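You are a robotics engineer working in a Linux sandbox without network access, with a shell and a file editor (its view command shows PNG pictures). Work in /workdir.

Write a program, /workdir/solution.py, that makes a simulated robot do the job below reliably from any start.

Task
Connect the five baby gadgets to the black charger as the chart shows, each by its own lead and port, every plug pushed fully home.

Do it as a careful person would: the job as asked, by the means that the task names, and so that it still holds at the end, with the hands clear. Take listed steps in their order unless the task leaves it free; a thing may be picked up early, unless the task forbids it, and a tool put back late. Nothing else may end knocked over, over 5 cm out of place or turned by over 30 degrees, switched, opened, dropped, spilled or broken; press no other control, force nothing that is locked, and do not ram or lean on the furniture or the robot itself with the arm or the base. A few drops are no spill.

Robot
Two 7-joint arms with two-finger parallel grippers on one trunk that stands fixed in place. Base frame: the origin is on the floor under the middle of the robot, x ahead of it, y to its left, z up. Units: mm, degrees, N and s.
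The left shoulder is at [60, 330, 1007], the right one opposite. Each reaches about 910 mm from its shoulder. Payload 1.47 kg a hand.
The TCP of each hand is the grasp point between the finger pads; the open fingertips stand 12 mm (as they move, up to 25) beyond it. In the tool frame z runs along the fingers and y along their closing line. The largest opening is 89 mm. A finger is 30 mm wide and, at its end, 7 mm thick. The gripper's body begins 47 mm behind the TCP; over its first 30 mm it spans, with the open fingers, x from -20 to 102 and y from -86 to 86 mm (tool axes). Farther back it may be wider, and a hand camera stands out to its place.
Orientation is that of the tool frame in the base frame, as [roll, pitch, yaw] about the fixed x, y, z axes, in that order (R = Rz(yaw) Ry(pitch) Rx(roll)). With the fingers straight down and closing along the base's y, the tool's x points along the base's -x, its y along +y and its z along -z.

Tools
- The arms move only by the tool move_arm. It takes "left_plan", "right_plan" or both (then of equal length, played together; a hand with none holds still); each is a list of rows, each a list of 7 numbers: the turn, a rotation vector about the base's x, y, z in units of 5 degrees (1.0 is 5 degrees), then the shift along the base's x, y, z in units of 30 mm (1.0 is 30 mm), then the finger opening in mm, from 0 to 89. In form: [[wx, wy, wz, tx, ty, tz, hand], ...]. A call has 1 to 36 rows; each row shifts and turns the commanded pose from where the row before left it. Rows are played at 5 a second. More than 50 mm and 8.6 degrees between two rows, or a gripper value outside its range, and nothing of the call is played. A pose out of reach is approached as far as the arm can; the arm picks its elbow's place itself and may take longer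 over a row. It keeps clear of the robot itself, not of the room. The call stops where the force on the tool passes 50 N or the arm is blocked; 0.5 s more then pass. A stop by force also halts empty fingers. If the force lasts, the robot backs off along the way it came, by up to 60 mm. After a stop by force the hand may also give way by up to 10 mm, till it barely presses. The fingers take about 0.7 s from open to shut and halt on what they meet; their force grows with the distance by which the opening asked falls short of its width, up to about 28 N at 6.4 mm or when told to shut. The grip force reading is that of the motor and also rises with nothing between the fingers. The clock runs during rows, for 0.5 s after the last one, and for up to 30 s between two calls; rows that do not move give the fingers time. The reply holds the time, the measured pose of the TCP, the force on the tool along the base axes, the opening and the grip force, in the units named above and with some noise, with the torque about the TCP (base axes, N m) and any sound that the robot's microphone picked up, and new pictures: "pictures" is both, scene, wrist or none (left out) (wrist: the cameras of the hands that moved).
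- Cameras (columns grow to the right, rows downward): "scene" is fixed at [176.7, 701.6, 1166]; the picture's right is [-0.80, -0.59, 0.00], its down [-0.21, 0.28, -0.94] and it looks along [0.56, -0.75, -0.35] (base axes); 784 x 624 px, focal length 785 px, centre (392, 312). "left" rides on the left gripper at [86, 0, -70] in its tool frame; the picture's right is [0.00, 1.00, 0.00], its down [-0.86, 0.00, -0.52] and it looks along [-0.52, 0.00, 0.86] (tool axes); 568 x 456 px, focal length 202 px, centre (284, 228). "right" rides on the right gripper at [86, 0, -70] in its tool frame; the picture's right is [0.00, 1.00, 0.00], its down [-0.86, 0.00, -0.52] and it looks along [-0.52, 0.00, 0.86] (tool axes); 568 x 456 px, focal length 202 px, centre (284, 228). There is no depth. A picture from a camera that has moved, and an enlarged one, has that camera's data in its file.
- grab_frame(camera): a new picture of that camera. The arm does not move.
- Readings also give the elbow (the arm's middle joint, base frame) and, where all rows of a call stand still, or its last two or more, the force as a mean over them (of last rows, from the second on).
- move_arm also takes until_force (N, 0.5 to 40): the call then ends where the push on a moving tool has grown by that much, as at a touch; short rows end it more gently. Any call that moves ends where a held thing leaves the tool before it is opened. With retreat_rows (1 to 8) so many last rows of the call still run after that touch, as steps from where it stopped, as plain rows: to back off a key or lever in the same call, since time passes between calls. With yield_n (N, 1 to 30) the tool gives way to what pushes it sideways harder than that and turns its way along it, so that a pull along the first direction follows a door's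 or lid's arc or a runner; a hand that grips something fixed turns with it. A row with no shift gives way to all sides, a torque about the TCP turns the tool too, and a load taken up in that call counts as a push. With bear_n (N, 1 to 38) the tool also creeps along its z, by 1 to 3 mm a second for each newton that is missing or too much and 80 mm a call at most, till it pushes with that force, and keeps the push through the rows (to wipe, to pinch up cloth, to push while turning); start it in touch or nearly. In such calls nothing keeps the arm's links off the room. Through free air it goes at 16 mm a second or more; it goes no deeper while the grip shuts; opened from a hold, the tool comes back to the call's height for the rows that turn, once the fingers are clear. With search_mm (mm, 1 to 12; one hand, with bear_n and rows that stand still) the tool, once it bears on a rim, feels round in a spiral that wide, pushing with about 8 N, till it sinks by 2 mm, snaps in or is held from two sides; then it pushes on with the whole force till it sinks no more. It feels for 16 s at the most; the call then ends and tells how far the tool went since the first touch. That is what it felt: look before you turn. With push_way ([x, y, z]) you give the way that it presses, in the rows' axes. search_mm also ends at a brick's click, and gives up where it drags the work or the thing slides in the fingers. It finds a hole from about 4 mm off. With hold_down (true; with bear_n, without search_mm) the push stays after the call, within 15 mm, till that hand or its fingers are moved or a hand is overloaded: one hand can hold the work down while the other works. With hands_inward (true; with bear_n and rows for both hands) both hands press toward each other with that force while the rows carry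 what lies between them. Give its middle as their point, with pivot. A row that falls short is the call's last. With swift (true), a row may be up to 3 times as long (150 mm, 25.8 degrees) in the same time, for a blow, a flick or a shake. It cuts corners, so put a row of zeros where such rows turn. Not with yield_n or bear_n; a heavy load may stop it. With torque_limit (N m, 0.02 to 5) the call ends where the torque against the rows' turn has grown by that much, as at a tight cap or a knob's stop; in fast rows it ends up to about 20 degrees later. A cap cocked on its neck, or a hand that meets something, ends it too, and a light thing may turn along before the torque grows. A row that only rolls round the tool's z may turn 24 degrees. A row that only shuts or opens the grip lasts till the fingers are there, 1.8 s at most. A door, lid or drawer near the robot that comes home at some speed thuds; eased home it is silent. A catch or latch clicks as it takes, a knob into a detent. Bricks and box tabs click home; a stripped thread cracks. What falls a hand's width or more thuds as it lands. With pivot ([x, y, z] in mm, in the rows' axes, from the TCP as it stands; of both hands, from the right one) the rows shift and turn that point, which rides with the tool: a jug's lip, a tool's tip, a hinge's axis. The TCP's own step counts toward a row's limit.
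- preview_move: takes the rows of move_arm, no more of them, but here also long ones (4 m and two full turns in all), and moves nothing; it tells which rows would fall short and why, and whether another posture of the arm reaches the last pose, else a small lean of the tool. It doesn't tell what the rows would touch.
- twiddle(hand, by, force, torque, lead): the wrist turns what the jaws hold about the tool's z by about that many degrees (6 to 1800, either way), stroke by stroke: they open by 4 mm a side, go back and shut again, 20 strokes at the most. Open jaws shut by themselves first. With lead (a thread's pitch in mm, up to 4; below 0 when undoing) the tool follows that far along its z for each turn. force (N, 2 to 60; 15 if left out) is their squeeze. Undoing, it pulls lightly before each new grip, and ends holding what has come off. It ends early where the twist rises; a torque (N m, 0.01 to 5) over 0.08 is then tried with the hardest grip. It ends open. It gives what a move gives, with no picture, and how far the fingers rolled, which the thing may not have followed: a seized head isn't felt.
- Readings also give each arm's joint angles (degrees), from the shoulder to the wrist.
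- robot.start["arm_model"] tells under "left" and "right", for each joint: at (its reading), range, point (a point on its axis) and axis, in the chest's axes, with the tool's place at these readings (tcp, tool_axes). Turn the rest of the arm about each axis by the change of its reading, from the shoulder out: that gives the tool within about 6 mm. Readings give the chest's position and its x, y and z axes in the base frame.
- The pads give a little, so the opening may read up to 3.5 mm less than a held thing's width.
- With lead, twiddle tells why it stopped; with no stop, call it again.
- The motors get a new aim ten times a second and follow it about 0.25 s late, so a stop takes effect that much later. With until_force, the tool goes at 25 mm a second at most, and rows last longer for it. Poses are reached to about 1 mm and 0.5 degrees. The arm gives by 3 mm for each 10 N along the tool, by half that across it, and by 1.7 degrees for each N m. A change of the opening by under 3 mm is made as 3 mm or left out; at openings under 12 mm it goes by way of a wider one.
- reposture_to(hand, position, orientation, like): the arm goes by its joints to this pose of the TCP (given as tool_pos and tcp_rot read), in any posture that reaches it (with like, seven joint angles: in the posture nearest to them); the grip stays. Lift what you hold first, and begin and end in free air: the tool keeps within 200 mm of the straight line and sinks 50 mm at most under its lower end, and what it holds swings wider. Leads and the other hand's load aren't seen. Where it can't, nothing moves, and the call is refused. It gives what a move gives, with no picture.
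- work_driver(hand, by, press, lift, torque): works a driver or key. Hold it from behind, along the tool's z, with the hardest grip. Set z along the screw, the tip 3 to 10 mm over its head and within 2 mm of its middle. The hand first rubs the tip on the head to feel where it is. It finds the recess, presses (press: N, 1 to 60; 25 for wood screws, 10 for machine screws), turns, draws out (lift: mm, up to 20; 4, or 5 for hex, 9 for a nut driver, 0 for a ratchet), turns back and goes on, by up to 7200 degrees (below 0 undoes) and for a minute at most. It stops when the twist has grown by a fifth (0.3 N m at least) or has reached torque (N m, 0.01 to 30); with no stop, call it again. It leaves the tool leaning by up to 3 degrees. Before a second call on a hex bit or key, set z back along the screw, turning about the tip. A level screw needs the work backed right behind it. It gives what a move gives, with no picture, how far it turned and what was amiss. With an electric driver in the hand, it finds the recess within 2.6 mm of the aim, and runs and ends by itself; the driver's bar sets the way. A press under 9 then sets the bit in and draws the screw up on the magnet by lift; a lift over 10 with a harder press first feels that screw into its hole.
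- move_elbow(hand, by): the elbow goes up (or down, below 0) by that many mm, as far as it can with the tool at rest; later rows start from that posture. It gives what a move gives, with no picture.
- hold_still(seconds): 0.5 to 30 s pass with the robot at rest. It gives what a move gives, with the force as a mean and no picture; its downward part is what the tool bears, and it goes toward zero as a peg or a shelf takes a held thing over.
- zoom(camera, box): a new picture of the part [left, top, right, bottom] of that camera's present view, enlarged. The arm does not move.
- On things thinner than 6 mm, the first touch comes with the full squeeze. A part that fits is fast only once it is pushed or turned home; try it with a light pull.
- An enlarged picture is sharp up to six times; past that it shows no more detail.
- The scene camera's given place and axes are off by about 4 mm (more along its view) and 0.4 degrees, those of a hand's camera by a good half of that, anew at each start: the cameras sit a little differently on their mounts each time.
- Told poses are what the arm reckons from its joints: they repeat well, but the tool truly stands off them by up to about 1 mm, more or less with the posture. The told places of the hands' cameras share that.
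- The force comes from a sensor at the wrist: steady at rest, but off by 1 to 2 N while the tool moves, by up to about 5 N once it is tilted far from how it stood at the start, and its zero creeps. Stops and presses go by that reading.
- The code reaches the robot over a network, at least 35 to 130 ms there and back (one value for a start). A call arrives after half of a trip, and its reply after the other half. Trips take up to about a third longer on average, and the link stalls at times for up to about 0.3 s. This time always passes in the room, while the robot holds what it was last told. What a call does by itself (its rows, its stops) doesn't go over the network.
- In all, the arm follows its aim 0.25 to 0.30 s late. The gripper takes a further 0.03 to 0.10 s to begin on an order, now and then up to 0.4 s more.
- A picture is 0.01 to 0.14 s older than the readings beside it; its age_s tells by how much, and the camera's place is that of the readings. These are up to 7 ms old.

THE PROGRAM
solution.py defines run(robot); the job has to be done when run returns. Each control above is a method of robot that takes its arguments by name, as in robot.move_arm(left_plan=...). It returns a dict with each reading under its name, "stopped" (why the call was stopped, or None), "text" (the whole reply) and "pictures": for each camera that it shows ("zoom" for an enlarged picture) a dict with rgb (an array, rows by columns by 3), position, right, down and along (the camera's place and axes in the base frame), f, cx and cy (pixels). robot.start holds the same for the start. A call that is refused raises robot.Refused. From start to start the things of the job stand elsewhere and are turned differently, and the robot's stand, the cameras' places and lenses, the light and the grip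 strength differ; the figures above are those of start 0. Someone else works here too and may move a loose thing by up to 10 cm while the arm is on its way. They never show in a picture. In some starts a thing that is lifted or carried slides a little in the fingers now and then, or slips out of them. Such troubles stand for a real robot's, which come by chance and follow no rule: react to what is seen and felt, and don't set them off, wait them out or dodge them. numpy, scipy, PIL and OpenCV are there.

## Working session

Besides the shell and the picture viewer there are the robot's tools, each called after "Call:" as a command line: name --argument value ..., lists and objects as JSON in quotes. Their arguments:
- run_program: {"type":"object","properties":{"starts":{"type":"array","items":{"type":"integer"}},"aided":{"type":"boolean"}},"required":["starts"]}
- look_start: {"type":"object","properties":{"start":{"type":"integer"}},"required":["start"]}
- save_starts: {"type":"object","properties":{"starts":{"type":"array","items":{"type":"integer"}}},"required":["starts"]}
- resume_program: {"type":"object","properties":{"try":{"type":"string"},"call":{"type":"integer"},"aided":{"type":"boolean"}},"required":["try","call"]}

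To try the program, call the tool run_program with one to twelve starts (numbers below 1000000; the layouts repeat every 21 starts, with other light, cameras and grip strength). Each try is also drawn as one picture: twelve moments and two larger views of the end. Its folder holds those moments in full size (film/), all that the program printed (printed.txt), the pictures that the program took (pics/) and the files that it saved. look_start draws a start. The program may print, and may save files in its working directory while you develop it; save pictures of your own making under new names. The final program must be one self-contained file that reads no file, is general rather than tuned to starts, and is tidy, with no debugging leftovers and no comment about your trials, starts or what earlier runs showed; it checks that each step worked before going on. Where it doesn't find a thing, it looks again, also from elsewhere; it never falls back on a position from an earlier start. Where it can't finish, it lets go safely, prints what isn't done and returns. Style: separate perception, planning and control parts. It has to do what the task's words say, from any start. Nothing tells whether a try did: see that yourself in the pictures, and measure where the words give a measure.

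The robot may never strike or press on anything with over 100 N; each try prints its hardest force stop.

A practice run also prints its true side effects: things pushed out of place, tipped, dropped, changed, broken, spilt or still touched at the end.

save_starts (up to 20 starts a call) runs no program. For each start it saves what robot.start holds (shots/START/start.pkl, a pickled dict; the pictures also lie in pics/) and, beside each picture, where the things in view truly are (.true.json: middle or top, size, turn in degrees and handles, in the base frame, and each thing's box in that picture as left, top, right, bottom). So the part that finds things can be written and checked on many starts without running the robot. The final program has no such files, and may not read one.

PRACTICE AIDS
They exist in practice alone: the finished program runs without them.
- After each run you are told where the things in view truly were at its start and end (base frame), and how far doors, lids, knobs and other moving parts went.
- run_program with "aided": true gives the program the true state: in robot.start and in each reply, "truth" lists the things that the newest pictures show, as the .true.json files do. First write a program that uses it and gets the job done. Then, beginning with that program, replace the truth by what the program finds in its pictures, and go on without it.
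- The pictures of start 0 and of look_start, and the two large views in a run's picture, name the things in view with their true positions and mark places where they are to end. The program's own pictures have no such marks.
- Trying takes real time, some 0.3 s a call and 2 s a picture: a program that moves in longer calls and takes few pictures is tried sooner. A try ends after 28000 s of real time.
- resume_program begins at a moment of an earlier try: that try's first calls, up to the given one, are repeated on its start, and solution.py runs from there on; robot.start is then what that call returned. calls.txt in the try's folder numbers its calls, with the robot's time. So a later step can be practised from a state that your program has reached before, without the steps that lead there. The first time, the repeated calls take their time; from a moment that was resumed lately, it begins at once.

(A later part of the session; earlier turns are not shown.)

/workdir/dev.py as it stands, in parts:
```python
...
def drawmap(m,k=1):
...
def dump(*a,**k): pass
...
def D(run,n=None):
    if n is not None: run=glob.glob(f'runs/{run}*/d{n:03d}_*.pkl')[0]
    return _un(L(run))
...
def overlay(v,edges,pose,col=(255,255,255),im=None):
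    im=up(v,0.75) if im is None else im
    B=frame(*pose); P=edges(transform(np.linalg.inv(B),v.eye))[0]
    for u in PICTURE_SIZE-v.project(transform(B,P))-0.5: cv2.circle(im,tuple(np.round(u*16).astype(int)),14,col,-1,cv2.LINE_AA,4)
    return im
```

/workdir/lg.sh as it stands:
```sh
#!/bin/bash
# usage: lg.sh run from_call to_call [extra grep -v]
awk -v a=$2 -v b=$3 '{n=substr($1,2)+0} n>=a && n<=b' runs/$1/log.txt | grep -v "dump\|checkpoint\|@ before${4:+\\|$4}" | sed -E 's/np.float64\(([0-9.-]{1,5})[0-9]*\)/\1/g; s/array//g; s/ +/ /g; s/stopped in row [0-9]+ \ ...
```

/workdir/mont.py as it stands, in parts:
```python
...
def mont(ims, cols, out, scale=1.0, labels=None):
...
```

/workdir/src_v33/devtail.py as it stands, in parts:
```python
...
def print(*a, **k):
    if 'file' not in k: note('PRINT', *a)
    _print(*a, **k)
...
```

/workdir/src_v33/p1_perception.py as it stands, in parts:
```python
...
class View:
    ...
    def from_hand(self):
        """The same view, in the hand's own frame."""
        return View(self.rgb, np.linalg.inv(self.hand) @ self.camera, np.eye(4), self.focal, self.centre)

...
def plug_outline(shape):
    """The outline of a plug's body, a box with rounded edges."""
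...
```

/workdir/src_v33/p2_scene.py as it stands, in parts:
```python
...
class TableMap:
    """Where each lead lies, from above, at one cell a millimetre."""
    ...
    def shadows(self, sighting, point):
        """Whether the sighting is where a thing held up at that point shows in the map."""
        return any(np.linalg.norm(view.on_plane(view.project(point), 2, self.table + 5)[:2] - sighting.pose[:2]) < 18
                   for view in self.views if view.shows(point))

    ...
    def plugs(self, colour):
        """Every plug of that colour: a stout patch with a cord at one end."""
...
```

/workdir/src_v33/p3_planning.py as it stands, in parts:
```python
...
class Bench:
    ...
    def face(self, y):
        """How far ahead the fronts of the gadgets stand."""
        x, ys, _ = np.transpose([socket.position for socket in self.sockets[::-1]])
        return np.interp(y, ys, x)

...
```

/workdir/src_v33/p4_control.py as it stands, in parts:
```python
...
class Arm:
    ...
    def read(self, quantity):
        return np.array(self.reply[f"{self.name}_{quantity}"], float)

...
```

```bash
cd /workdir && cat ev.py show.py; python ev.py 028; ls runs/028_start262 | head -80 | tr '\n' ' '
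```

```text
import re,sys,glob
short={'the fingers came down on something':'ONTOP','the fingers were held up beside it':'HELDUP','another lead lies on it':'COVERED','it has shifted in the fingers':'SHIFTED','it did not go into its socket':'NOTIN','neither arm reaches':'REACH','the fingers are not closed on the plug alone':'WIDTH','its lead caught on something':'CAUGHT','it slipped out of the fingers':'SLIP','it is no longer where it was':'GONE','the fingers are not closed on the cord alone':'CORDW','its socket is not where it was':'SOCKET'}
for run in sorted(glob.glob(f'runs/{sys.argv[1]}*')):
    out=[];t=0
    for l in open(run+'/log.txt'):
        m=re.match(r'\[(\d+) (\d+)s\] (.*)',l)
        if not m: out.append('TB'); break
        n,t,x=m.groups()
        if x.startswith('pick '):
            w=x.split(); out.append(f"| {n}:{w[1][0].upper()}{w[2][0]}{'m' if 'MOVE' in x else ''}")
        elif x.startswith('PRINT'):
            y=x.split(': ',1)[-1]; out.append(short.get(y,'SHORT' if 'did not get' in y else y[:30]))
        elif x.strip().startswith('push') and ' True ' in x: out.append('ok')
        elif x.strip().startswith('drag '): out.append('drag')
        elif x.strip().startswith('carry stopped'): out.append('c!')
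        elif x.strip().startswith('regrip'): out.append('rg')
        elif x.strip().startswith('lay down'): out.append('LAY')
        elif x.strip().startswith('again'): out.append('AGAIN')
        elif x.strip().startswith('feel'): out.append('f')
        elif x.strip().startswith('roll '): out.append('ROLL')
        elif x.startswith('DONE'): out.append(x)
    print(run[5:],t+'s',*out)
exec(open('dev.py').read())
def surveys(run,cols=2,out='v/a.png',k=0.85,pick=None):
    ims=[];lb=[]
    for i,f in enumerate(sorted(glob.glob(f'runs/{run}*/d*_survey.pkl'))):
        if pick is not None and i not in pick: continue
        d=D(f); b=d['bench']; face=b.face(b.middle)
        m=TableMap(d['views'],b.table,(face-260,b.middle-480),(face+25,b.middle+480))
        ims.append(np.clip(m.rgb[::-1,::-1,::-1],0,255).astype(np.uint8)); lb.append(f.split('/')[-1][:4])
    mont(ims,cols,out,k,lb)
if __name__=='__main__':
    surveys(sys.argv[1],pick=eval(sys.argv[2]) if len(sys.argv)>2 else None)
028_start204 892s | 68:Hg | 105:Sy ok | 143:Ly ok | 182:Sb ok | 224:Lb ok | 266:Lr ok | 306:Sr ok | 348:Lp ok its plug is not to be seen its plug is not to be seen its plug is not to be seen | 401:Dp there is no place to take hold | 411:Dp there is no place to take hold | 422:Dp there is no room for the finge | 448:Dp | 468:Dg | 490:Dp | 510:Dg | 530:Sp ok | 576:Sgm LAY | 601:Sg ok | 639:Lg ok PRINT All ten plugs are home.
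028_start217 853s | 57:Sy ok | 95:Ly ok | 134:Sb ok | 176:Lbm LAY | 201:Lb ok | 240:Lr ok | 279:Sr ok | 318:Sg ok | 355:Lg ok | 400:Lpm LAY | 425:Dp | 445:Dp | 470:Lpm LAY | 496:Lp COVERED | 509:Lp COVERED | 521:Dp | 541:Dp | 562:Dp | 582:Sp ok | 624:Lpm LAY | 650:Lp ok PRINT All ten plugs are home.
028_start218 795s | 58:Hb | 94:Hy | 132:Lr LAY | 157:Hr there is no place to take hold | 163:Dr | 184:Lr ok | 222:Sr ok | 263:Sg ok | 302:Lg ok | 342:Ly ok | 382:Sy ok | 421:Lb ok | 461:Sb ok | 499:Sp ok | 538:Lp ok PRINT All ten plugs are home.
028_start225 822s | 68:Hg | 104:Hr | 141:Sy ok | 181:Ly ok | 220:Sb ok | 260:Lb ok | 300:Lr ok | 340:Hp | 377:Sr ok | 416:Lp ok | 455:Sp ok | 500:Sgm LAY | 526:Sg ok | 564:Lg ok PRINT All ten plugs are home.
028_start228 766s | 58:Hb | 94:Hg | 131:Dy the fingers are not closed on  | 147:Dy the fingers are not closed on  | 164:Lr ok neither arm reaches it | 208:Sr ok | 248:Dy the fingers are not closed on  neither arm reaches it | 272:Sg ok neither arm reaches it | 314:Lg ok | 355:Ly ok | 394:Sy ok | 431:Lb ok | 471:Sb ok | 510:Sp ok | 549:Lp ok PRINT All ten plugs are home.
028_start245 652s | 70:Hg | 107:Ly ok | 146:Sy ok | 185:Sb ok | 227:Lb ok | 269:Lr ok | 309:Sr ok | 349:Lg ok | 387:Sg ok | 425:Sp ok | 464:Lp ok PRINT All ten plugs are home.
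028_start250 772s | 58:Hg | 95:Sb PRINT socket missed LAY | 152:Ly ok | 191:Sy LAY | 216:Sy ok | 253:Dr | 274:Sb ok | 313:Lb f ok | 362:Lr ok | 401:Sr ok | 443:Lg ok | 481:Sg ok | 520:Sp ok | 558:Lp ok PRINT All ten plugs are home.
028_start262 965s | 58:Hb | 94:Hg | 131:Sy ok | 171:Ly ok | 211:Lr LAY | 235:Hr | 273:Lr ok | 314:Sr ok | 354:Lp LAY | 384:Dp | 405:Dp | 426:Lp SLIP | 449:Dp | 469:Lp ok | 508:Sp ok | 546:Sg ok | 584:Lg ok | 625:Lb ok | 664:Sb ok PRINT All ten plugs are home.
028_start265 734s | 58:Hg | 94:Hy | 130:Hb | 167:Ly ok | 207:Sy ok | 247:Lb ok | 289:Sb ok | 328:Lr ok | 368:Sr ok | 411:Lg ok | 452:Sg ok | 489:Sp ok | 528:Lp ok PRINT All ten plugs are home.
028_start268 638s | 61:Hg | 99:Ly ok | 139:Sy ok | 178:Sb ok | 217:Lb ok | 259:Lr ok | 298:Sr ok | 339:Lp ok | 379:Sp ok | 417:Sg ok | 455:Lg ok PRINT All ten plugs are home.
028_start290 839s | 58:Hg | 95:Ly ok | 132:Dy the fingers are not closed on  | 150:Dp | 170:Sy ok | 208:Sb ok | 248:Lb ok | 288:Lr ok | 328:Sr LAY | 353:Sr ok | 391:Sp GONE | 401:Dp | 423:Lp ok | 462:Dp its plug is not to be seen | 487:Dp | 507:Sp ok | 545:Lg ok | 584:Sg ok PRINT All ten plugs are home.
028_start76 801s | 69:Hg | 105:Hy | 141:Hb | 178:Ly ok | 216:Sy ok | 256:Lb LAY | 282:Lb ok | 321:Sb ok | 362:Lr ok | 401:Sr ok | 441:Lg ok | 480:Sg ok | 517:Sp ok | 554:Lp ok PRINT All ten plugs are home.
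calls.txt d001_cal.pkl d002_cal.pkl d003_row.pkl d004_row.pkl d005_chart.pkl d006_survey.pkl d007_lifted.pkl d008_survey.pkl d009_lifted.pkl d010_survey.pkl d011_lying.pkl d012_held.pkl d013_held.pkl d014_survey.pkl d015_lying.pkl d016_held.pkl d017_held.pkl d018_survey.pkl d019_lying.pkl d020_held.pkl d021_survey.pkl d022_lifted.pkl d023_survey.pkl d024_lying.pkl d025_held.pkl d026_held.pkl d027_survey.pkl d028_lying.pkl d029_held.pkl d030_held.pkl d031_survey.pkl d032_lying.pkl d033_held.pkl d034_held.pkl d035_survey.pkl d036_survey.pkl d037_survey.pkl d038_lying.pkl d039_held.pkl d040_survey.pkl d041_survey.pkl d042_lying.pkl d043_held.pkl d044_held.pkl d045_survey.pkl d046_lying.pkl d047_held.pkl d048_held.pkl d049_survey.pkl d050_lying.pkl d051_held.pkl d052_held.pkl d053_survey.pkl d054_lying.pkl d055_held.pkl d056_held.pkl d057_survey.pkl d058_lying.pkl d059_held.pkl d060_held.pkl d061_survey.pkl d062_lying.pkl d063_held.pkl d064_held.pkl d065_survey.pkl film film.png log.txt pics printed.txt solution.py states.txt 
```

```bash
cd /workdir && ./lg.sh 028_start262 0 2000 "adv\|touch\|fits\|held\|options\|socket\|aim\|push\|seat" | head -90
```

```text
[1 2s] reposture left [2.6 23.6 11.9 81.6 0.1 94.6 -165.8] 1.7
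[2 4s] reposture right [2.4 23.7 12.1 81.4 0.2 94.8 -165.8] 4.1
[4 5s] fingers 2 0.91
[4 5s] correction left [0.3 -4.1 0.5 -0.1 -0. 0.1]
[5 5s] fingers 20 0.85
[5 5s] correction right [2.3 -0.1 -2.3 0.1 -0. -0.1]
[7 5s] table 742.86
[31 46s] short right [617.3 -136.7 834.7 0. 25. 0. ] [0.1 -2.6 -0.8 -0.1 0.3 0.1] None [0. -0.2 -0.1] [-18.7 28.3 39.6 117.3 -60.9 26.8 -113.9]
[51 72s] likeness [1 0 3 2 4] [96. 94. 93. 94. 96.]
[53 80s] reposture left [3.6 4.2 7.5 104. 0.6 76.6 -169.1] 80.3
[58 82s] survey ly[639, 39, -81]19 sy[601, 326, 98]15 lb[594, -174, -93]17 sb[621, 247, 84]14 lg[572, 188, 86]17 sg[546, -235, -94]14 lr[640, -62, 85]18 sr[619, -357, -94]14 lp[584, 30, 85]17 sp[540, -412, -96]13
[58 82s] order [7.4] y:l2.1/s2.1 b:l0.8/s0.7 r:l0.3/s0.8 g:l4.3/s3.4 p:l0.9/s1.6 b>y
[58 82s] pick Hoist blue both [620.8 247.1 593.7 -173.6] [515.3 397. 515.3 -24.7] 0 0.07
[67 102s] took 14.1
[74 111s] took 18.0
[94 144s] survey ly[640, 37, -80]19 sy[602, 328, 98]15 lb[514, -25, -99]18 sb[517, 396, 91]13 lg[573, 186, 87]17 sg[546, -235, -92]14 lr[640, -63, 84]18 sr[618, -356, -93]14 lp[585, 27, 86]18 sp[540, -412, -96]13
[94 144s] order [2.7] y:l0.1/s0.1 r:l0.3/s0.8 p:l0.4/s0.5 g:l3.7/s2.0 b:l0.0/s0.0
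[94 144s] pick Hoist green both [572.8 185.7 546.4 -234.6] [549.2 96.6 527.1 -324.3] -3 0.33
[103 162s] took 18.0
[110 170s] took 14.1
[130 198s] survey ly[640, 40, -81]19 sy[602, 327, 98]15 lb[515, -23, -100]17 sb[518, 395, 92]14 lg[551, 98, 86]17 sg[528, -324, -93]14 lr[640, -63, 86]18 sr[619, -356, -93]15 lp[586, 29, 84]17 sp[540, -411, -96]13
[130 198s] order [0.5] y:l0.1/s0.1 r:l0.3/s0.8 p:l0.1/s0.2 g:l0.0/s0.0 b:l0.0/s0.0
[131 198s] pick small yellow plug left 0.0 
[169 252s] survey ly[636, 13, -47]21 lb[514, -24, -91]18 sb[517, 396, 92]13 lg[550, 96, 87]17 sg[528, -325, -92]14 lr[640, -63, 85]18 sr[618, -357, -93]14 lp[585, 27, 83]18 sp[540, -411, -96]13
[169 252s] order [0.4] y:l0.1 r:l0.3/s0.8 p:l0.1/s0.2 g:l0.0/s0.0 b:l0.0/s0.0
[171 257s] pick large yellow plug left 0.0 
[209 299s] survey lb[515, -23, -101]17 sb[517, 396, 92]14 lg[550, 98, 90]17 sg[527, -326, -94]14 lr[640, -63, 85]18 sr[618, -357, -93]14 lp[582, 30, 88]17 sp[540, -412, -96]13
[209 299s] order [0.4] r:l0.3/s0.8 p:l0.0/s0.0 g:l0.1/s0.1 b:l0.0/s0.0
[211 306s] pick large red plug left 0.0 
[222 322s] lay down [612.7 -46.8 746.7 0. 0. 0. ]
[235 337s] survey lb[514, -24, -96]18 sb[518, 394, 91]14 lg[550, 97, 87]17 sg[527, -326, -94]14 lr[610, -23, 33]22 sr[582, -268, -56]14 lp[582, 28, 88]17 sp[540, -412, -96]13
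[235 337s] order [1.9] r:l1.8/s2.2 p:l0.0/s0.0 g:l0.1/s0.1 b:l0.0/s0.0 r>g r>p
[235 337s] pick Hoist red both [609.8 -22.9 582.4 -268. ] [610.6 -35.5 610.6 -312.2] 0 30.0
[244 356s] took 18.0
[251 365s] took 14.1
[271 391s] survey lb[514, -24, -89]18 sb[517, 396, 91]14 lg[550, 97, 88]17 sg[527, -326, -94]14 lr[615, -21, 86]18 sr[612, -313, -88]14 lp[582, 28, 91]17 sp[540, -412, -96]13
[271 391s] order [0.2] r:l0.1/s0.5 p:l0.0/s0.0 g:l0.1/s0.1 b:l0.0/s0.0
[273 398s] pick large red plug left 0.0 
[313 448s] survey lb[515, -25, -96]18 sb[517, 395, 92]14 lg[550, 96, 87]17 sg[528, -325, -93]14 sr[574, -224, -73]14 lp[582, 28, 88]17 sp[540, -412, -96]13
[313 448s] order [0.4] r:s0.4 p:l0.0/s0.0 g:l0.1/s0.1 b:l0.0/s0.0 r>p
[314 448s] pick small red plug right 0.0 
[352 500s] survey lb[514, -25, -98]17 sb[517, 395, 92]14 lg[550, 96, 88]17 sg[527, -326, -92]14 lp[582, 27, 88]17 sp[540, -411, -95]13
[352 500s] order [0.1] p:l0.0/s0.0 g:l0.1/s0.1 b:l0.0/s0.0 r>p
[354 506s] pick large purple plug left 0.0 
[370 530s] lay down [612.5 -55.9 746.7 0. 0. 0. ]
[383 544s] survey lb[514, -25, -99]17 sb[517, 395, 91]13 lg[550, 96, 90]17 sg[527, -326, -91]14 lp[610, -35, 27]23 sp[539, -423, -96]13
[383 544s] order [1.8] p:l1.7/s2.0 g:l0.1/s0.1 b:l0.0/s0.0 p>g
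[384 544s] pick Drag purple right [544.7 -376.9] [75 -20] [542.5 -382.3 765.4 -275.4 0. 0. ]
[392 566s] took 3.3
[404 581s] survey lb[515, -24, -98]17 sb[517, 395, 92]14 lg[550, 96, 90]17 sg[527, -325, -91]13 lp[603, -25, 53]19 sp[615, -446, -89]13
[404 581s] order [1.8] p:l1.7/s1.8 g:l0.1/s0.1 b:l0.0/s0.0
[405 581s] pick Drag purple right [612.7 -353.9] [15 -40] [614.7 -359.4 765.4 -261.9 0. 0. ]
[412 597s] took 3.5
[424 609s] survey lb[514, -25, -99]18 sb[517, 395, 92]14 lg[550, 96, 89]17 sg[527, -325, -90]13 lp[590, -45, 79]18 sp[646, -481, -71]14
[424 609s] order [1.2] p:l1.1/s1.6 g:l0.1/s0.1 b:l0.0/s0.0
[426 614s] pick large purple plug left 0.0 
[438 636s] PRINT purple lead: it slipped out of the fingers
[448 648s] survey lb[514, -25, -91]17 sb[517, 395, 91]13 lg[550, 96, 88]17 sg[527, -325, -91]13 lp[580, -51, 84]18 sp[646, -485, -74]14
[448 648s] order [1.9] p:l1.8/s2.4 g:l0.1/s0.1 b:l0.0/s0.0 r>p
[449 648s] pick Drag purple right [603.7 -354.9] [-75 -120] [607. -359.9 765.4 -257.5 0. 0. ]
[456 662s] took 3.3
[468 679s] survey lb[514, -25, -90]17 sb[517, 395, 91]13 lg[550, 96, 88]17 sg[527, -325, -90]13 lp[546, -169, 90]17
[468 679s] hidden small purple plug [552.7 -515.9]
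[468 679s] order [0.5] p:l0.4/s2.5 g:l0.1/s0.1 b:l0.0/s0.0
[469 679s] pick large purple plug right -360.0 
[507 729s] survey lb[515, -25, -90]18 sb[517, 395, 91]13 lg[550, 96, 88]17 sg[527, -325, -91]13 sp[569, -407, -78]14
[507 729s] order [0.1] p:s0.0 g:l0.1/s0.1 b:l0.0/s0.0
[508 729s] pick small purple plug right 0.0 
[545 777s] survey lb[514, -25, -91]17 sb[517, 396, 91]13 lg[550, 96, 87]17 sg[527, -325, -91]14
[545 777s] order [0.1] g:l0.1/s0.1 b:l0.0/s0.0
[546 777s] pick small green plug right 0.0 
[582 822s] survey lb[514, -25, -90]18 sb[517, 396, 91]13 lg[551, 103, 84]18
[582 822s] order [0.2] g:l0.2 b:l0.0/s0.0
[584 826s] pick large green plug left 0.0 
[623 869s] survey lb[514, -25, -90]17 sb[516, 394, 92]14
[623 869s] order [0.] b:l0.0/s0.0
[625 873s] pick large blue plug right 0.0 
[663 918s] survey sb[518, 405, 88]14
[663 918s] order [0.] b:s0.0
[664 918s] pick small blue plug left 0.0 
[702 965s] survey
[702 965s] PRINT All ten plugs are home.
```

```bash
cd /workdir && ./lg.sh 028_start262 209 235; ./lg.sh 028_start262 352 383;  ./lg.sh 028_start262 424 448; ./lg.sh 028_start262 468 545
```

```text
[209 299s] survey lb[515, -23, -101]17 sb[517, 396, 92]14 lg[550, 98, 90]17 sg[527, -326, -94]14 lr[640, -63, 85]18 sr[618, -357, -93]14 lp[582, 30, 88]17 sp[540, -412, -96]13
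[209 299s] order [0.4] r:l0.3/s0.8 p:l0.0/s0.0 g:l0.1/s0.1 b:l0.0/s0.0
[209 299s] options
[211 306s] pick large red plug left 0.0 
[213 310s] fits 0.87 l0 [639.7, -63.9, 746.0, 85.2, -0.1, -0.5] 0.56 s0 [638.8, -65.5, 748.3, 96.8, -0.4, 3.3]
[215 311s] fits 0.85 l0 [640.1, -63.2, 744.1, 86.2, 0.7, 0.7] 0.47 s0 [639.8, -64.2, 745.6, 97.6, -1.6, 2.6]
[218 317s] touch True -1.64 -0.57 [0.3 0.6 0.6] ([631.5, -71. , 772.3, 86.2, 7. , -16. ]), opening=31.65, cost=8.0, over_cord=np.False_)
[221 320s] held 19.1 was [5.7 -0. -29.3 -0. -6.5 17. ] is [6. -0. -28.8 -0. -5.7 16.6] 0.99
[222 322s] lay down [612.7 -46.8 746.7 0. 0. 0. ]
[235 337s] survey lb[514, -24, -96]18 sb[518, 394, 91]14 lg[550, 97, 87]17 sg[527, -326, -94]14 lr[610, -23, 33]22 sr[582, -268, -56]14 lp[582, 28, 88]17 sp[540, -412, -96]13
[235 337s] order [1.9] r:l1.8/s2.2 p:l0.0/s0.0 g:l0.1/s0.1 b:l0.0/s0.0 r>g r>p
[235 337s] options Lr0.67
[235 337s] pick Hoist red both [609.8 -22.9 582.4 -268. ] [610.6 -35.5 610.6 -312.2] 0 30.0
[352 500s] survey lb[514, -25, -98]17 sb[517, 395, 92]14 lg[550, 96, 88]17 sg[527, -326, -92]14 lp[582, 27, 88]17 sp[540, -411, -95]13
[352 500s] order [0.1] p:l0.0/s0.0 g:l0.1/s0.1 b:l0.0/s0.0 r>p
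[352 500s] options
[354 506s] pick large purple plug left 0.0 
[356 510s] fits 0.90 l0 [579.8, 29.7, 745.7, 88.4, -0.4, -0.6] 0.56 s0 [579.8, 28.4, 747.6, 78.9, -0.4, -4.6]
[358 511s] fits 0.86 l0 [579.9, 30.1, 744.9, 88.2, -0.6, -0.1] 0.49 s0 [580.0, 28.9, 746.2, 78.2, -0.8, -4.9]
[361 517s] touch True -0.87 -0.73 [0. -0.3 0.9] ([579.6, 21.7, 767.1, 88.2, 7. , 0. ]), opening=30.0, cost=0.0, over_cord=np.False_)
[364 519s] held 18.0 was [6.2 0. -23.1 -0. -8.1 0. ] is [6.3 -0. -22.9 -0. -7.6 0.1] 0.99
[370 530s] held 18.5 was [6.3 -0. -22.9 -0. -7.6 0.1] is [5.2 0. -23.7 -0. 4.6 3.6] 0.95
[370 530s] lay down [612.5 -55.9 746.7 0. 0. 0. ]
[383 544s] survey lb[514, -25, -99]17 sb[517, 395, 91]13 lg[550, 96, 90]17 sg[527, -326, -91]14 lp[610, -35, 27]23 sp[539, -423, -96]13
[383 544s] order [1.8] p:l1.7/s2.0 g:l0.1/s0.1 b:l0.0/s0.0 p>g
[383 544s] options Dp1.54
[424 609s] survey lb[514, -25, -99]18 sb[517, 395, 92]14 lg[550, 96, 89]17 sg[527, -325, -90]13 lp[590, -45, 79]18 sp[646, -481, -71]14
[424 609s] order [1.2] p:l1.1/s1.6 g:l0.1/s0.1 b:l0.0/s0.0
[424 609s] options
[426 614s] pick large purple plug left 0.0 
[428 618s] fits 0.83 l0 [590.9, -46.4, 746.1, 77.5, -2.8, 0.4] 0.53 s0 [590.7, -47.1, 747.1, 67.3, -1.4, -4.3]
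[430 620s] fits 0.85 l0 [590.7, -46.3, 746.2, 77.7, -5.8, -0.3] 0.51 s0 [590.7, -46.7, 746.3, 67.5, -4.0, -5.5]
[433 625s] touch True -0.77 -0.75 [-0.6 -0.5 1.3] ([588.9, -54.5, 767.1, 77.7, 7. , 0. ]), opening=30.0, cost=6.0, over_cord=np.True_)
[436 632s] held 18.7 was [5.3 0. -26. 0. -12.8 -0.2] is [4.9 0. -25.9 0. -11.7 -1.3] 0.82
[438 636s] PRINT purple lead: it slipped out of the fingers
[448 648s] survey lb[514, -25, -91]17 sb[517, 395, 91]13 lg[550, 96, 88]17 sg[527, -325, -91]13 lp[580, -51, 84]18 sp[646, -485, -74]14
[448 648s] order [1.9] p:l1.8/s2.4 g:l0.1/s0.1 b:l0.0/s0.0 r>p
[448 648s] options Dp1.83
[468 679s] survey lb[514, -25, -90]17 sb[517, 395, 91]13 lg[550, 96, 88]17 sg[527, -325, -90]13 lp[546, -169, 90]17
[468 679s] hidden small purple plug [552.7 -515.9]
[468 679s] order [0.5] p:l0.4/s2.5 g:l0.1/s0.1 b:l0.0/s0.0
[468 679s] options
[469 679s] pick large purple plug right -360.0 
[471 687s] fits 0.88 l0 [546.3, -168.0, 745.7, -267.6, -0.5, 0.6] 0.57 s0 [546.4, -169.4, 747.8, -277.4, 0.2, -5.5]
[473 689s] fits 0.83 l0 [546.1, -167.6, 744.6, -267.9, 0.0, 0.3] 0.53 s1 [549.1, -167.2, 744.1, -267.9, -6.0, 0.1]
[476 694s] touch True 2.93 -0.03 [-0.1 0.5 2. ] ([546.4, -176. , 767.1, -267.9, 7. , 0. ]), opening=30.0, cost=5.722, over_cord=np.True_)
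[479 696s] held 18.0 was [5.1 -0. -27.7 0. -7.5 0. ] is [5.5 -0. -27.3 -0. -7.2 0.1] 0.99
[485 712s] held 18.0 was [5.5 -0. -27.3 -0. -7.2 0. ] is [5.6 0. -27.2 -0. -7.3 0. ] 1.0
[485 712s] socket 1 [-0. 1.2 -0.6] 0.98
[487 714s] aim 55.45 [-0.4 -0. 0.1 -0.1 0.1 -0.2]
[492 718s] adv 1.5 52.2/0/0,0 54.5/-0/-0,0 56.6/0/-0,1 58.5/0/0,-1 60.3/3/-1,-1
[493 719s] adv 12 61.6/6/-1,-0
[496 722s] adv 32.0 62.5/9/-1,1 63.6/12/-1,1 66.6/10/-1,1*
[499 724s] push True 67.7/14/-2,1* 67.7/18/-3,3* e67.7/1/-0,-1 18.0
[507 729s] survey lb[515, -25, -90]18 sb[517, 395, 91]13 lg[550, 96, 88]17 sg[527, -325, -91]13 sp[569, -407, -78]14
[507 729s] order [0.1] p:s0.0 g:l0.1/s0.1 b:l0.0/s0.0
[507 729s] options
[508 729s] pick small purple plug right 0.0 
[511 743s] fits 0.85 s0 [569.1, -410.0, 745.6, -78.3, -1.3, -0.0] 0.48 s1 [568.6, -406.7, 749.1, -78.0, 0.4, -2.6]
[513 744s] fits 0.70 s0 [568.6, -409.7, 746.4, -78.2, -2.0, -0.7] 0.37 s1 [568.3, -408.3, 747.3, -80.7, -5.2, -0.0]
[516 749s] touch True -0.1 -0.03 [-0.5 0.2 1.4] ([566.5, -399.6, 768. , -78.2, 12. , 0. ]), opening=26.0, cost=0.0, over_cord=np.False_)
[519 751s] held 14.1 was [5.3 0. -22.8 0. -13.9 -0. ] is [5.1 0. -23. -0. -13.8 0.1] 0.99
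[525 761s] held 14.1 was [5.1 0. -23. -0. -13.8 0. ] is [4.8 -0. -22.9 -0. -12.2 0. ] 0.95
[525 761s] socket 1 [-0. -0.6 0.6] 0.94
[527 764s] aim 58.64 [-0.4 -0.1 0.1 0.1 -0.1 -0.2]
[530 766s] adv 1.5 55.5/-0/0,-0 57.1/0/0,0 58.5/3/0,2
[532 768s] adv 12 59.4/6/0,3 60.4/10/0,4
[535 770s] adv 32.0 61.7/11/0,4 61.9/14/-0,4 64.8/13/0,3*
[537 772s] push True 65.0/17/1,4* e65.1/0/-0,-0 14.1
[545 777s] survey lb[514, -25, -91]17 sb[517, 396, 91]13 lg[550, 96, 87]17 sg[527, -325, -91]14
[545 777s] order [0.1] g:l0.1/s0.1 b:l0.0/s0.0
[545 777s] options
```

```bash
cd /workdir && cat > x1.py <<'E'
exec(open('dev.py').read())
ims=[];lb=[]
for n in (19,20,32,33,34,38,39,42,43,44):
    d=D('028_start262',n)
    if 'views' in d:
        v=d['views'][-1]; im=overlay(v,plug_outline(d['shape']),d['plug'])
    else:
        v=d['view'].from_hand(); im=overlay(v,plug_outline(d['shape']),d['pose'])
    ims.append(im); lb.append(str(n))
mont(ims,4,'v/a.png',0.7,lb)
E
python x1.py
```

```text
(no output)
```

View /workdir/v/a.png

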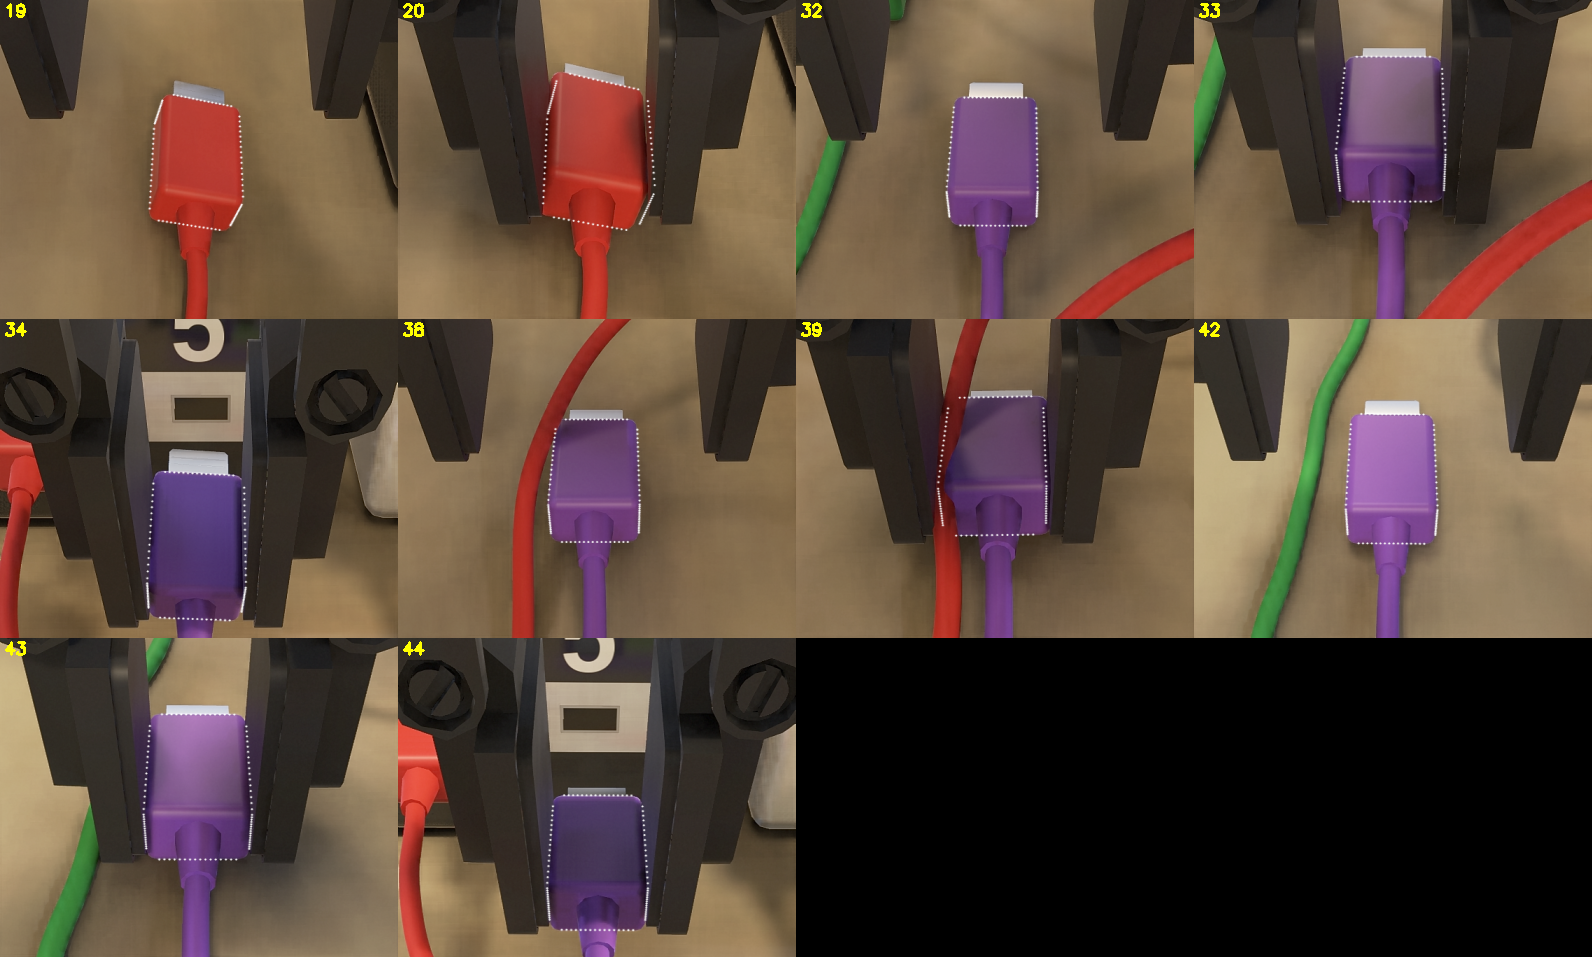

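```bash
cd /workdir && ./lg.sh 028_start228 128 165 ; ./lg.sh 028_start228 200 275 "adv\|fits\|held\|socket\|aim\|push"; python show.py 028_start228 "(2,3,4,5,6,7,8,9)"
```

```text
[130 194s] survey sy[653, 376, 86]16 lb[550, 19, -88]17 sb[528, 446, 94]13 lg[601, 266, 87]18 sg[579, -158, -93]13 lr[638, -70, 78]18 sr[568, -357, -103]14 lp[513, 87, 90]18 sp[519, -356, -91]14
[130 194s] hidden large yellow plug [656.6 63.7]
[130 194s] order [3.4] r:l0.2/s0.8 g:l0.7/s0.2 y:l2.9/s3.7 b:l0.0/s0.4 p:l0.3/s0.1
[130 194s] options Dy2.06 Lp3.65
[131 194s] pick Drag yellow left [643.6 146.7] [-30 20] [639.1 152.1 767.6 270.4 0. 16. ]
[136 208s] touch True 1.64 1.84 [0.1 0.1 -0.1] ([638.6, 152. , 767.6, 270.3, 0. , 16. ]), opening=17.65, cost=8.0, over_cord=np.False_)
[138 210s] took 0.0
[139 212s] PRINT yellow lead: the fingers are not closed on it alone
[146 218s] survey sy[653, 375, 86]17 lb[551, 22, -82]17 sb[528, 446, 93]13 lg[601, 265, 88]18 sg[579, -159, -93]14 lr[638, -71, 77]18 sr[568, -358, -102]14 lp[513, 87, 91]17 sp[519, -356, -90]13
[146 218s] hidden large yellow plug [655.6 62.7]
[146 218s] order [4.1] r:l0.2/s0.8 g:l0.7/s0.2 y:l3.6/s4.4 b:l0.0/s0.4 p:l0.3/s0.1
[146 218s] options Dy2.57 Dg4.37 Lp4.35
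[147 218s] pick Drag yellow left [644.6 272.7] [-75 40] [639.9 278.4 767. 270.8 0. 16. ]
[152 233s] touch True 1.74 1.74 [0. 0.2 0.2] ([639.1, 278.2, 767.6, 270. , 0. , 16. ]), opening=17.65, cost=8.0, over_cord=np.False_)
[154 236s] took 0.0
[155 237s] PRINT yellow lead: the fingers are not closed on it alone
[162 249s] survey ly[648, 83, -96]20 lb[550, 20, -90]17 sb[529, 443, 94]13 lg[601, 267, 87]18 sg[579, -157, -94]13 lr[636, -73, 81]20 sr[568, -357, -103]14 lp[513, 88, 90]18 sp[519, -356, -92]14
[162 249s] hidden small yellow plug [648.6 394.7]
[162 249s] order [1.8] r:l0.2/s0.8 g:l0.7/s0.2 y:l1.3/s2.6 b:l0.0/s0.3 p:l0.3/s0.1
[162 249s] options Lp2.09
[164 255s] pick large red plug left 0.0 
[202 297s] survey lb[550, 20, -89]17 sb[529, 441, 94]13 lg[601, 267, 89]17 sg[579, -157, -93]14 sr[551, -223, -88]13 lp[513, 88, 90]18 sp[519, -357, -91]14
[202 297s] hidden large yellow plug [657.6 395.7]
[202 297s] hidden small yellow plug [652.6 65.7]
[202 297s] order [6.2] r:s0.0 g:l0.7/s0.2 y:l7.0/s5.9 b:l0.0/s0.3 p:l0.3/s0.1 r>g
[202 297s] options Dy3.32
[202 297s] PRINT yellow lead: neither arm reaches it
[207 302s] survey ly[648, 83, -95]20 lb[550, 20, -87]17 sb[528, 446, 95]13 lg[601, 266, 89]18 sg[579, -158, -94]13 sr[551, -224, -88]14 lp[513, 88, 93]18 sp[519, -356, -91]14
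[207 302s] hidden small yellow plug [659.6 394.7]
[207 302s] order [2.2] r:s0.0 g:l0.7/s0.2 y:l1.9/s5.5 b:l0.0/s0.4 p:l0.3/s0.1 r>g
[207 302s] options
[208 302s] pick small red plug right 0.0 
[216 322s] touch True 0.86 0.57 [0. -0.2 0.5] ([550. , -216.9, 766.7, -89.6, 12. , 0. ]), opening=26.0, cost=0.0, over_cord=np.False_)
[247 354s] survey lb[550, 20, -88]17 sb[528, 446, 95]13 lg[601, 267, 88]18 sg[579, -158, -94]13 lp[513, 88, 90]18 sp[519, -356, -91]14
[247 354s] hidden large yellow plug [652.6 394.7]
[247 354s] hidden small yellow plug [654.6 64.7]
[247 354s] order [8.2] g:l0.7/s0.2 y:l8.9/s8.0 b:l0.0/s0.4 p:l0.3/s0.1 r>g
[247 354s] options Dy4.06 Lp8.49
[248 354s] pick Drag yellow left [649.6 112.7] [-75 -20] [644.3 118. 767.6 263.3 0. 16. ]
[254 372s] touch True 1.54 1.69 [-0.1 0.4 -0.4] ([643.9, 117.5, 767.6, 263.7, 0. , 16. ]), opening=17.65, cost=8.0, over_cord=np.False_)
[256 374s] took 6.4
[257 375s] PRINT yellow lead: the fingers are not closed on it alone
[264 382s] survey ly[653, 377, 89]17 lb[551, 22, -83]17 sb[528, 446, 93]13 lg[601, 266, 89]18 sg[579, -159, -93]14 lp[513, 87, 92]17 sp[519, -356, -91]13
[264 382s] hidden small yellow plug [654.6 62.7]
[264 382s] order [8.5] g:l0.7/s0.2 y:l9.0/s8.3 b:l0.0/s0.4 p:l0.3/s0.1 r>g
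[264 382s] options Dy4.43 Lp8.80
[264 382s] PRINT yellow lead: neither arm reaches it
[266 396s] short right [649.8 -327.3 969.5 0. -5. 0. ] [1.5 -2.9 0.1 -0.1 -0.1 0.3] None [0.1 0. 0.2] [-11.7 29.6 16.1 76.5 -7.4 80.1 -175.5]
[270 396s] survey ly[648, 83, -94]20 lb[551, 21, -86]17 sb[529, 442, 95]13 lg[601, 267, 87]18 sg[578, -157, -92]13 sp[519, -356, -89]14
[270 396s] hidden small yellow plug [648.6 394.7]
[270 396s] hidden large purple plug [521.6 104.7]
[270 396s] order [3.] g:l0.7/s0.2 y:l2.7/s6.7 b:l0.0/s0.3 p:l1.0/s0.1 r>g
[270 396s] options
[272 402s] pick small green plug right 0.0 
```

View /workdir/v/a.png

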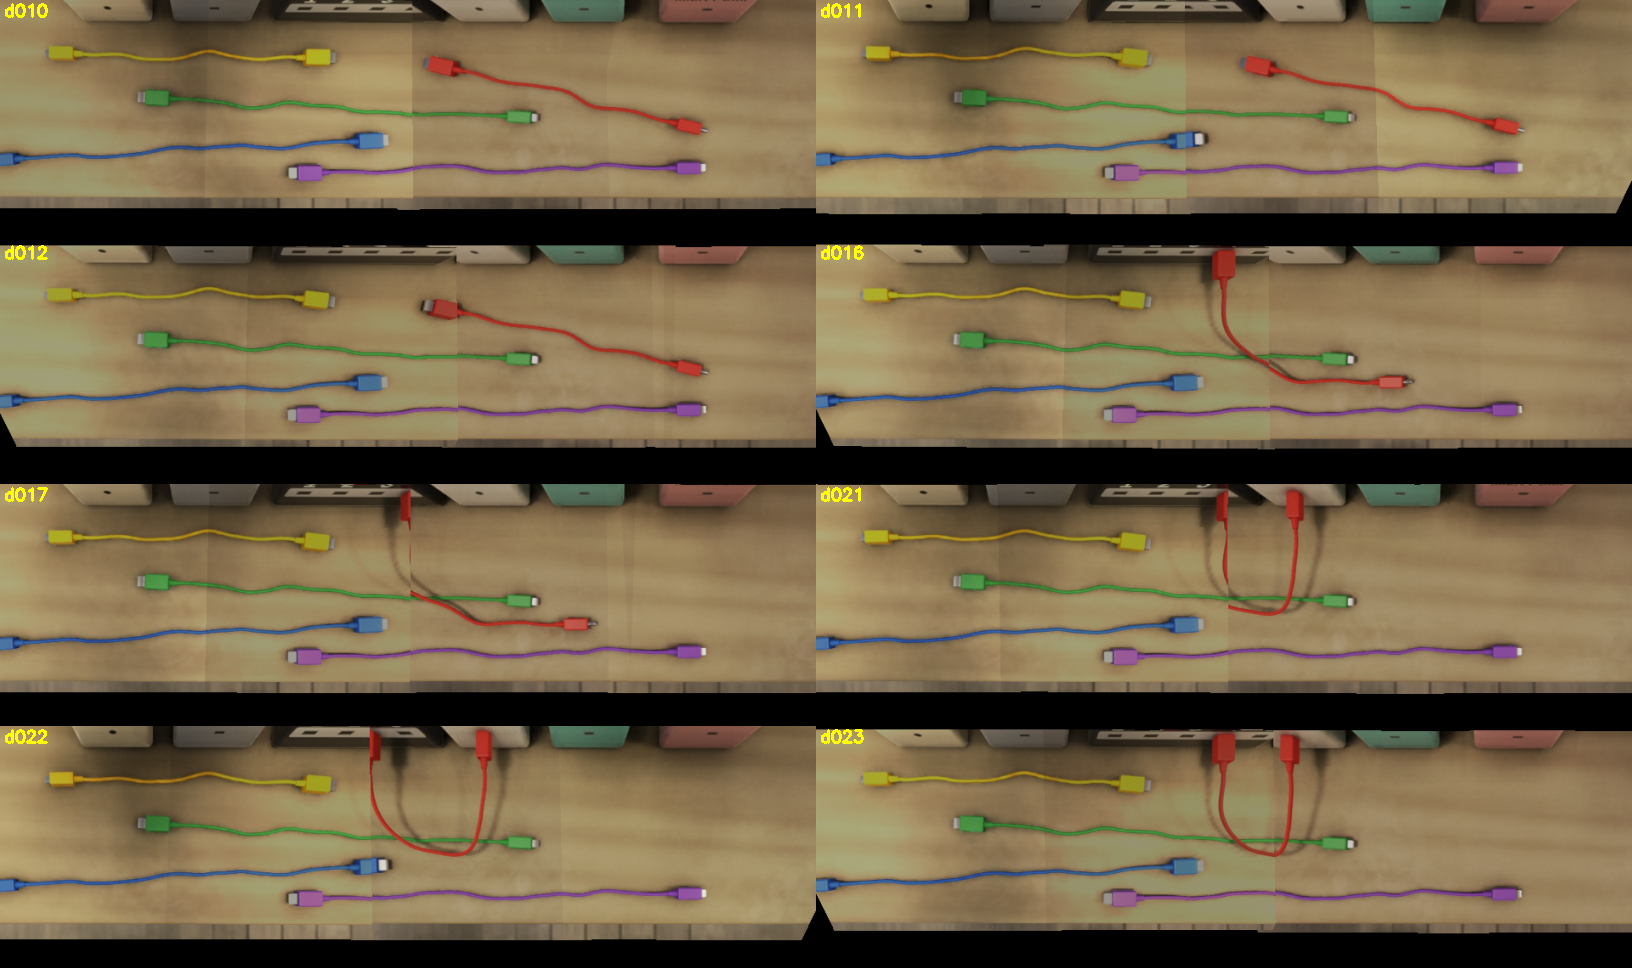

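```bash
cd /workdir && ls runs | cut -c1-3 | uniq -c | tr '\n' ' '; cat > t_masks.py <<'E'
exec(open('dev.py').read())
import os
def maps(pattern):
    for f in sorted(glob.glob(pattern)):
        d=D(f); b=d['bench']; face=b.face(b.middle)
        m=TableMap(d['views'],b.table,(face-260,b.middle-560),(face-4,b.middle+560))
        yield f,d,m
if __name__=='__main__':
    os.makedirs('/tmp/maps',exist_ok=True)
    for f,d,m in maps(f'runs/{sys.argv[1]}*/d*_survey.pkl'):
        miss=[]
        for l in d['leads']:
            want=sum(not e.home for e in l.ends)
            seen=[s for s in m.plugs(l.colour) if not any(e.home and m.shadows(s,e.seat) for e in l.ends)]
            if len(seen)!=want: miss.append(f'{l.colour[0]}{len(seen)-want:+d}')
        if miss: print(f[5:-11],*miss,end=' | ',flush=True)
E
(time python t_masks.py 028) > /tmp/o1.txt 2>&1 & (python t_masks.py 021) > /tmp/o2.txt 2>&1; wait; cat /tmp/o1.txt; echo; cat /tmp/o2.txt
```

```text
      1 003       1 004       1 005       1 006       1 007       1 008       8 009       2 010       1 011       6 012       1 013       6 014      12 015       1 016       1 017      12 018       1 019       2 020      12 021      12 028 028_start204/d007 p-1 | 028_start204/d009 b-1 p-1 | 028_start204/d013 b-1 p-1 | 028_start204/d017 b-1 p-1 | 028_start204/d021 p-1 | 028_start204/d025 p-1 | 028_start204/d029 p-1 | 028_start204/d033 p-1 | 028_start204/d037 p-1 | 028_start204/d038 p-1 | 028_start204/d039 p-1 | 028_start204/d040 p-1 | 028_start204/d042 p-1 | 028_start204/d044 p-1 | 028_start204/d047 p-1 | 028_start204/d048 p-1 | 028_start228/d008 y-1 | 028_start228/d010 y-1 | 028_start228/d011 y-1 | 028_start228/d012 y-1 | 028_start228/d016 y-2 | 028_start228/d017 y-1 | 028_start228/d021 y-2 | 028_start228/d022 y-1 | 028_start228/d023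 y-1 p-1 | 028_start228/d027 y-2 | 028_start228/d028 y-1 | 028_start262/d041 p-1 | 028_start290/d006 p-1 | 028_start290/d008 p-1 | 028_start290/d012 y-1 p-1 | 028_start290/d039 p-1 | 028_start290/d040 p-1 | 028_start290/d044 p-1 | 028_start290/d045 p-1 | 
real	0m57.630s
user	0m50.900s
sys	0m4.718s
```

```bash
cd /workdir && cat > x2.py <<'E'
exec(open('dev.py').read())
ims=[];lb=[]
for r,n in ((204,9),(204,38),(290,12),(290,39),(228,23)):
    d=D(f'028_start{r}',n); b=d['bench']; face=b.face(b.middle)
    m=TableMap(d['views'],b.table,(face-230,b.middle-500),(face-4,b.middle+500))
    a,c=drawmap(m); ims+=[a,c]; lb+=[f'{r}/{n}','']
mont(ims,2,'v/a.png',0.85,lb)
E
python x2.py
```

```text
(no output)
```

View /workdir/v/a.png

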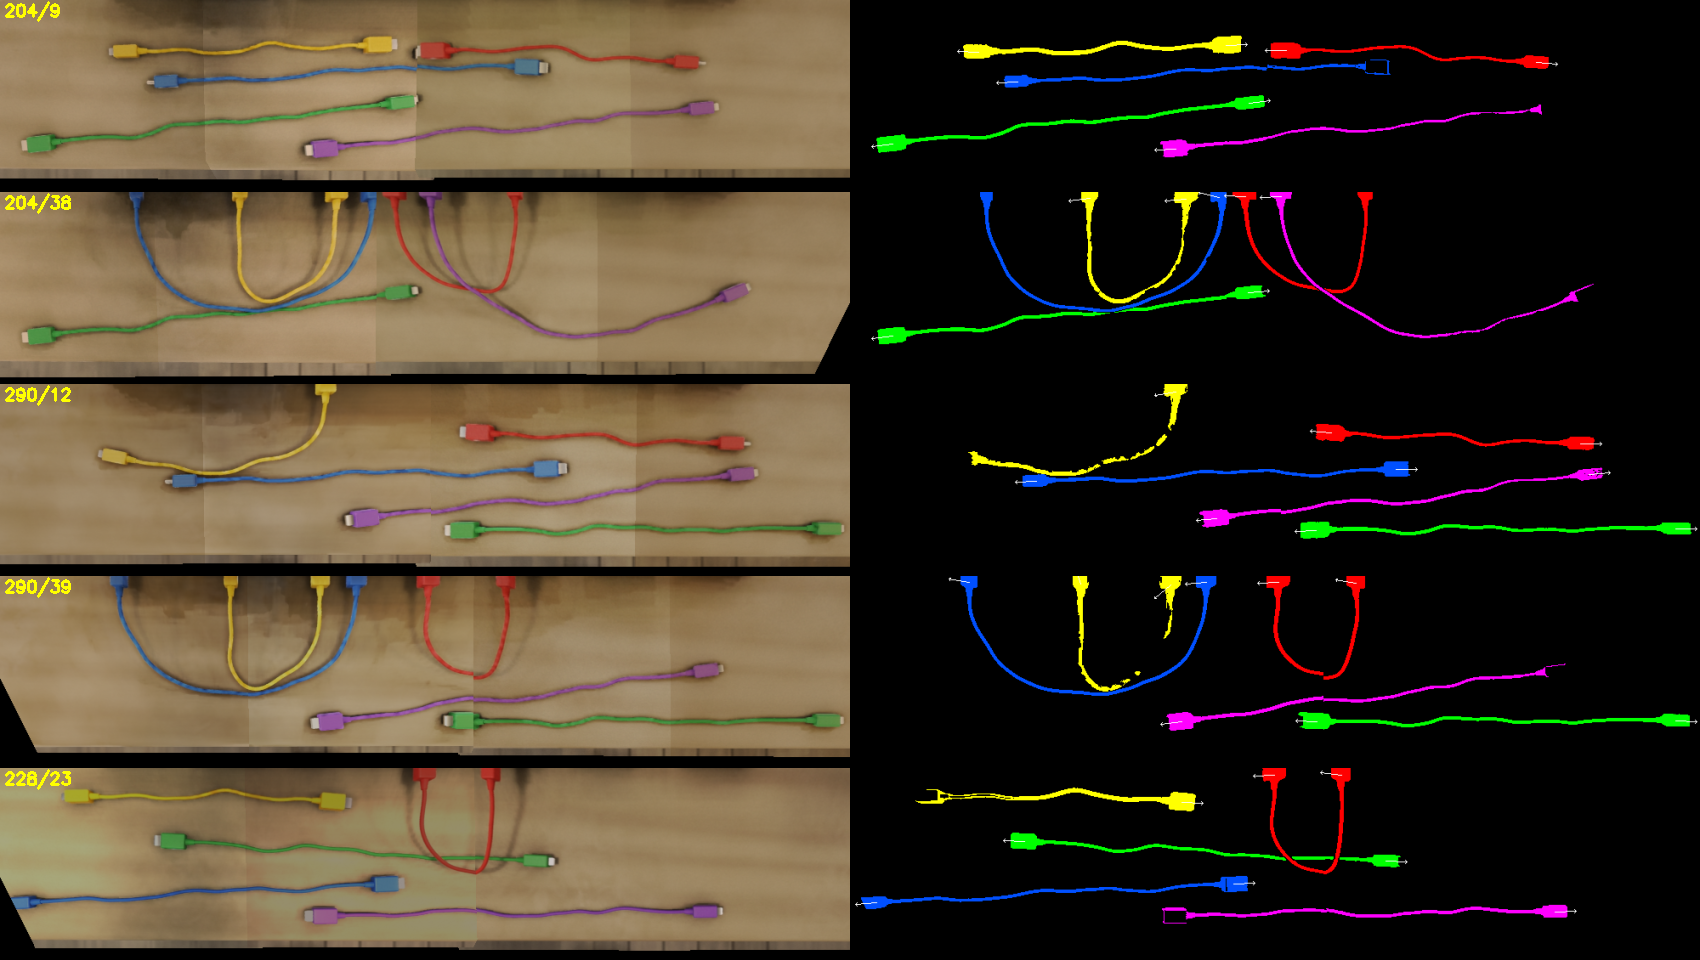

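```bash
cd /workdir && cat > x3.py <<'E'
exec(open('dev.py').read())
# cache of map images
import os
out=[]
for f in sorted(glob.glob(f'runs/{sys.argv[1]}*/d*_survey.pkl')):
    try: d=D(f)
    except Exception as e: print(f,e); continue
    b=d['bench']; face=b.face(b.middle)
    m=TableMap(d['views'],b.table,(face-260,b.middle-560),(face-4,b.middle+560))
    homes={l.colour:[e.home for e in l.ends] for l in d['leads']}
    out.append((f,np.clip(m.rgb*100,0,65535).astype(np.uint16),m.source.astype(np.uint8),homes))
pickle.dump(out,open(f'/tmp/maps/{sys.argv[1]}.pkl','wb'))
E
(python x3.py 028; python x3.py 015) & (python x3.py 021; python x3.py 018); wait; ls -la /tmp/maps
```

```text
total 1525064
drwxr-xr-x 2 agent agent      4096 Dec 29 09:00 .
drwxrwxrwt 5 root  root       4096 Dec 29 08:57 ..
-rw-r--r-- 1 agent agent 385391111 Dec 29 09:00 015.pkl
-rw-r--r-- 1 agent agent 473710279 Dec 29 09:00 018.pkl
-rw-r--r-- 1 agent agent 293057928 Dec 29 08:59 021.pkl
-rw-r--r-- 1 agent agent 409478327 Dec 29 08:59 028.pkl
```

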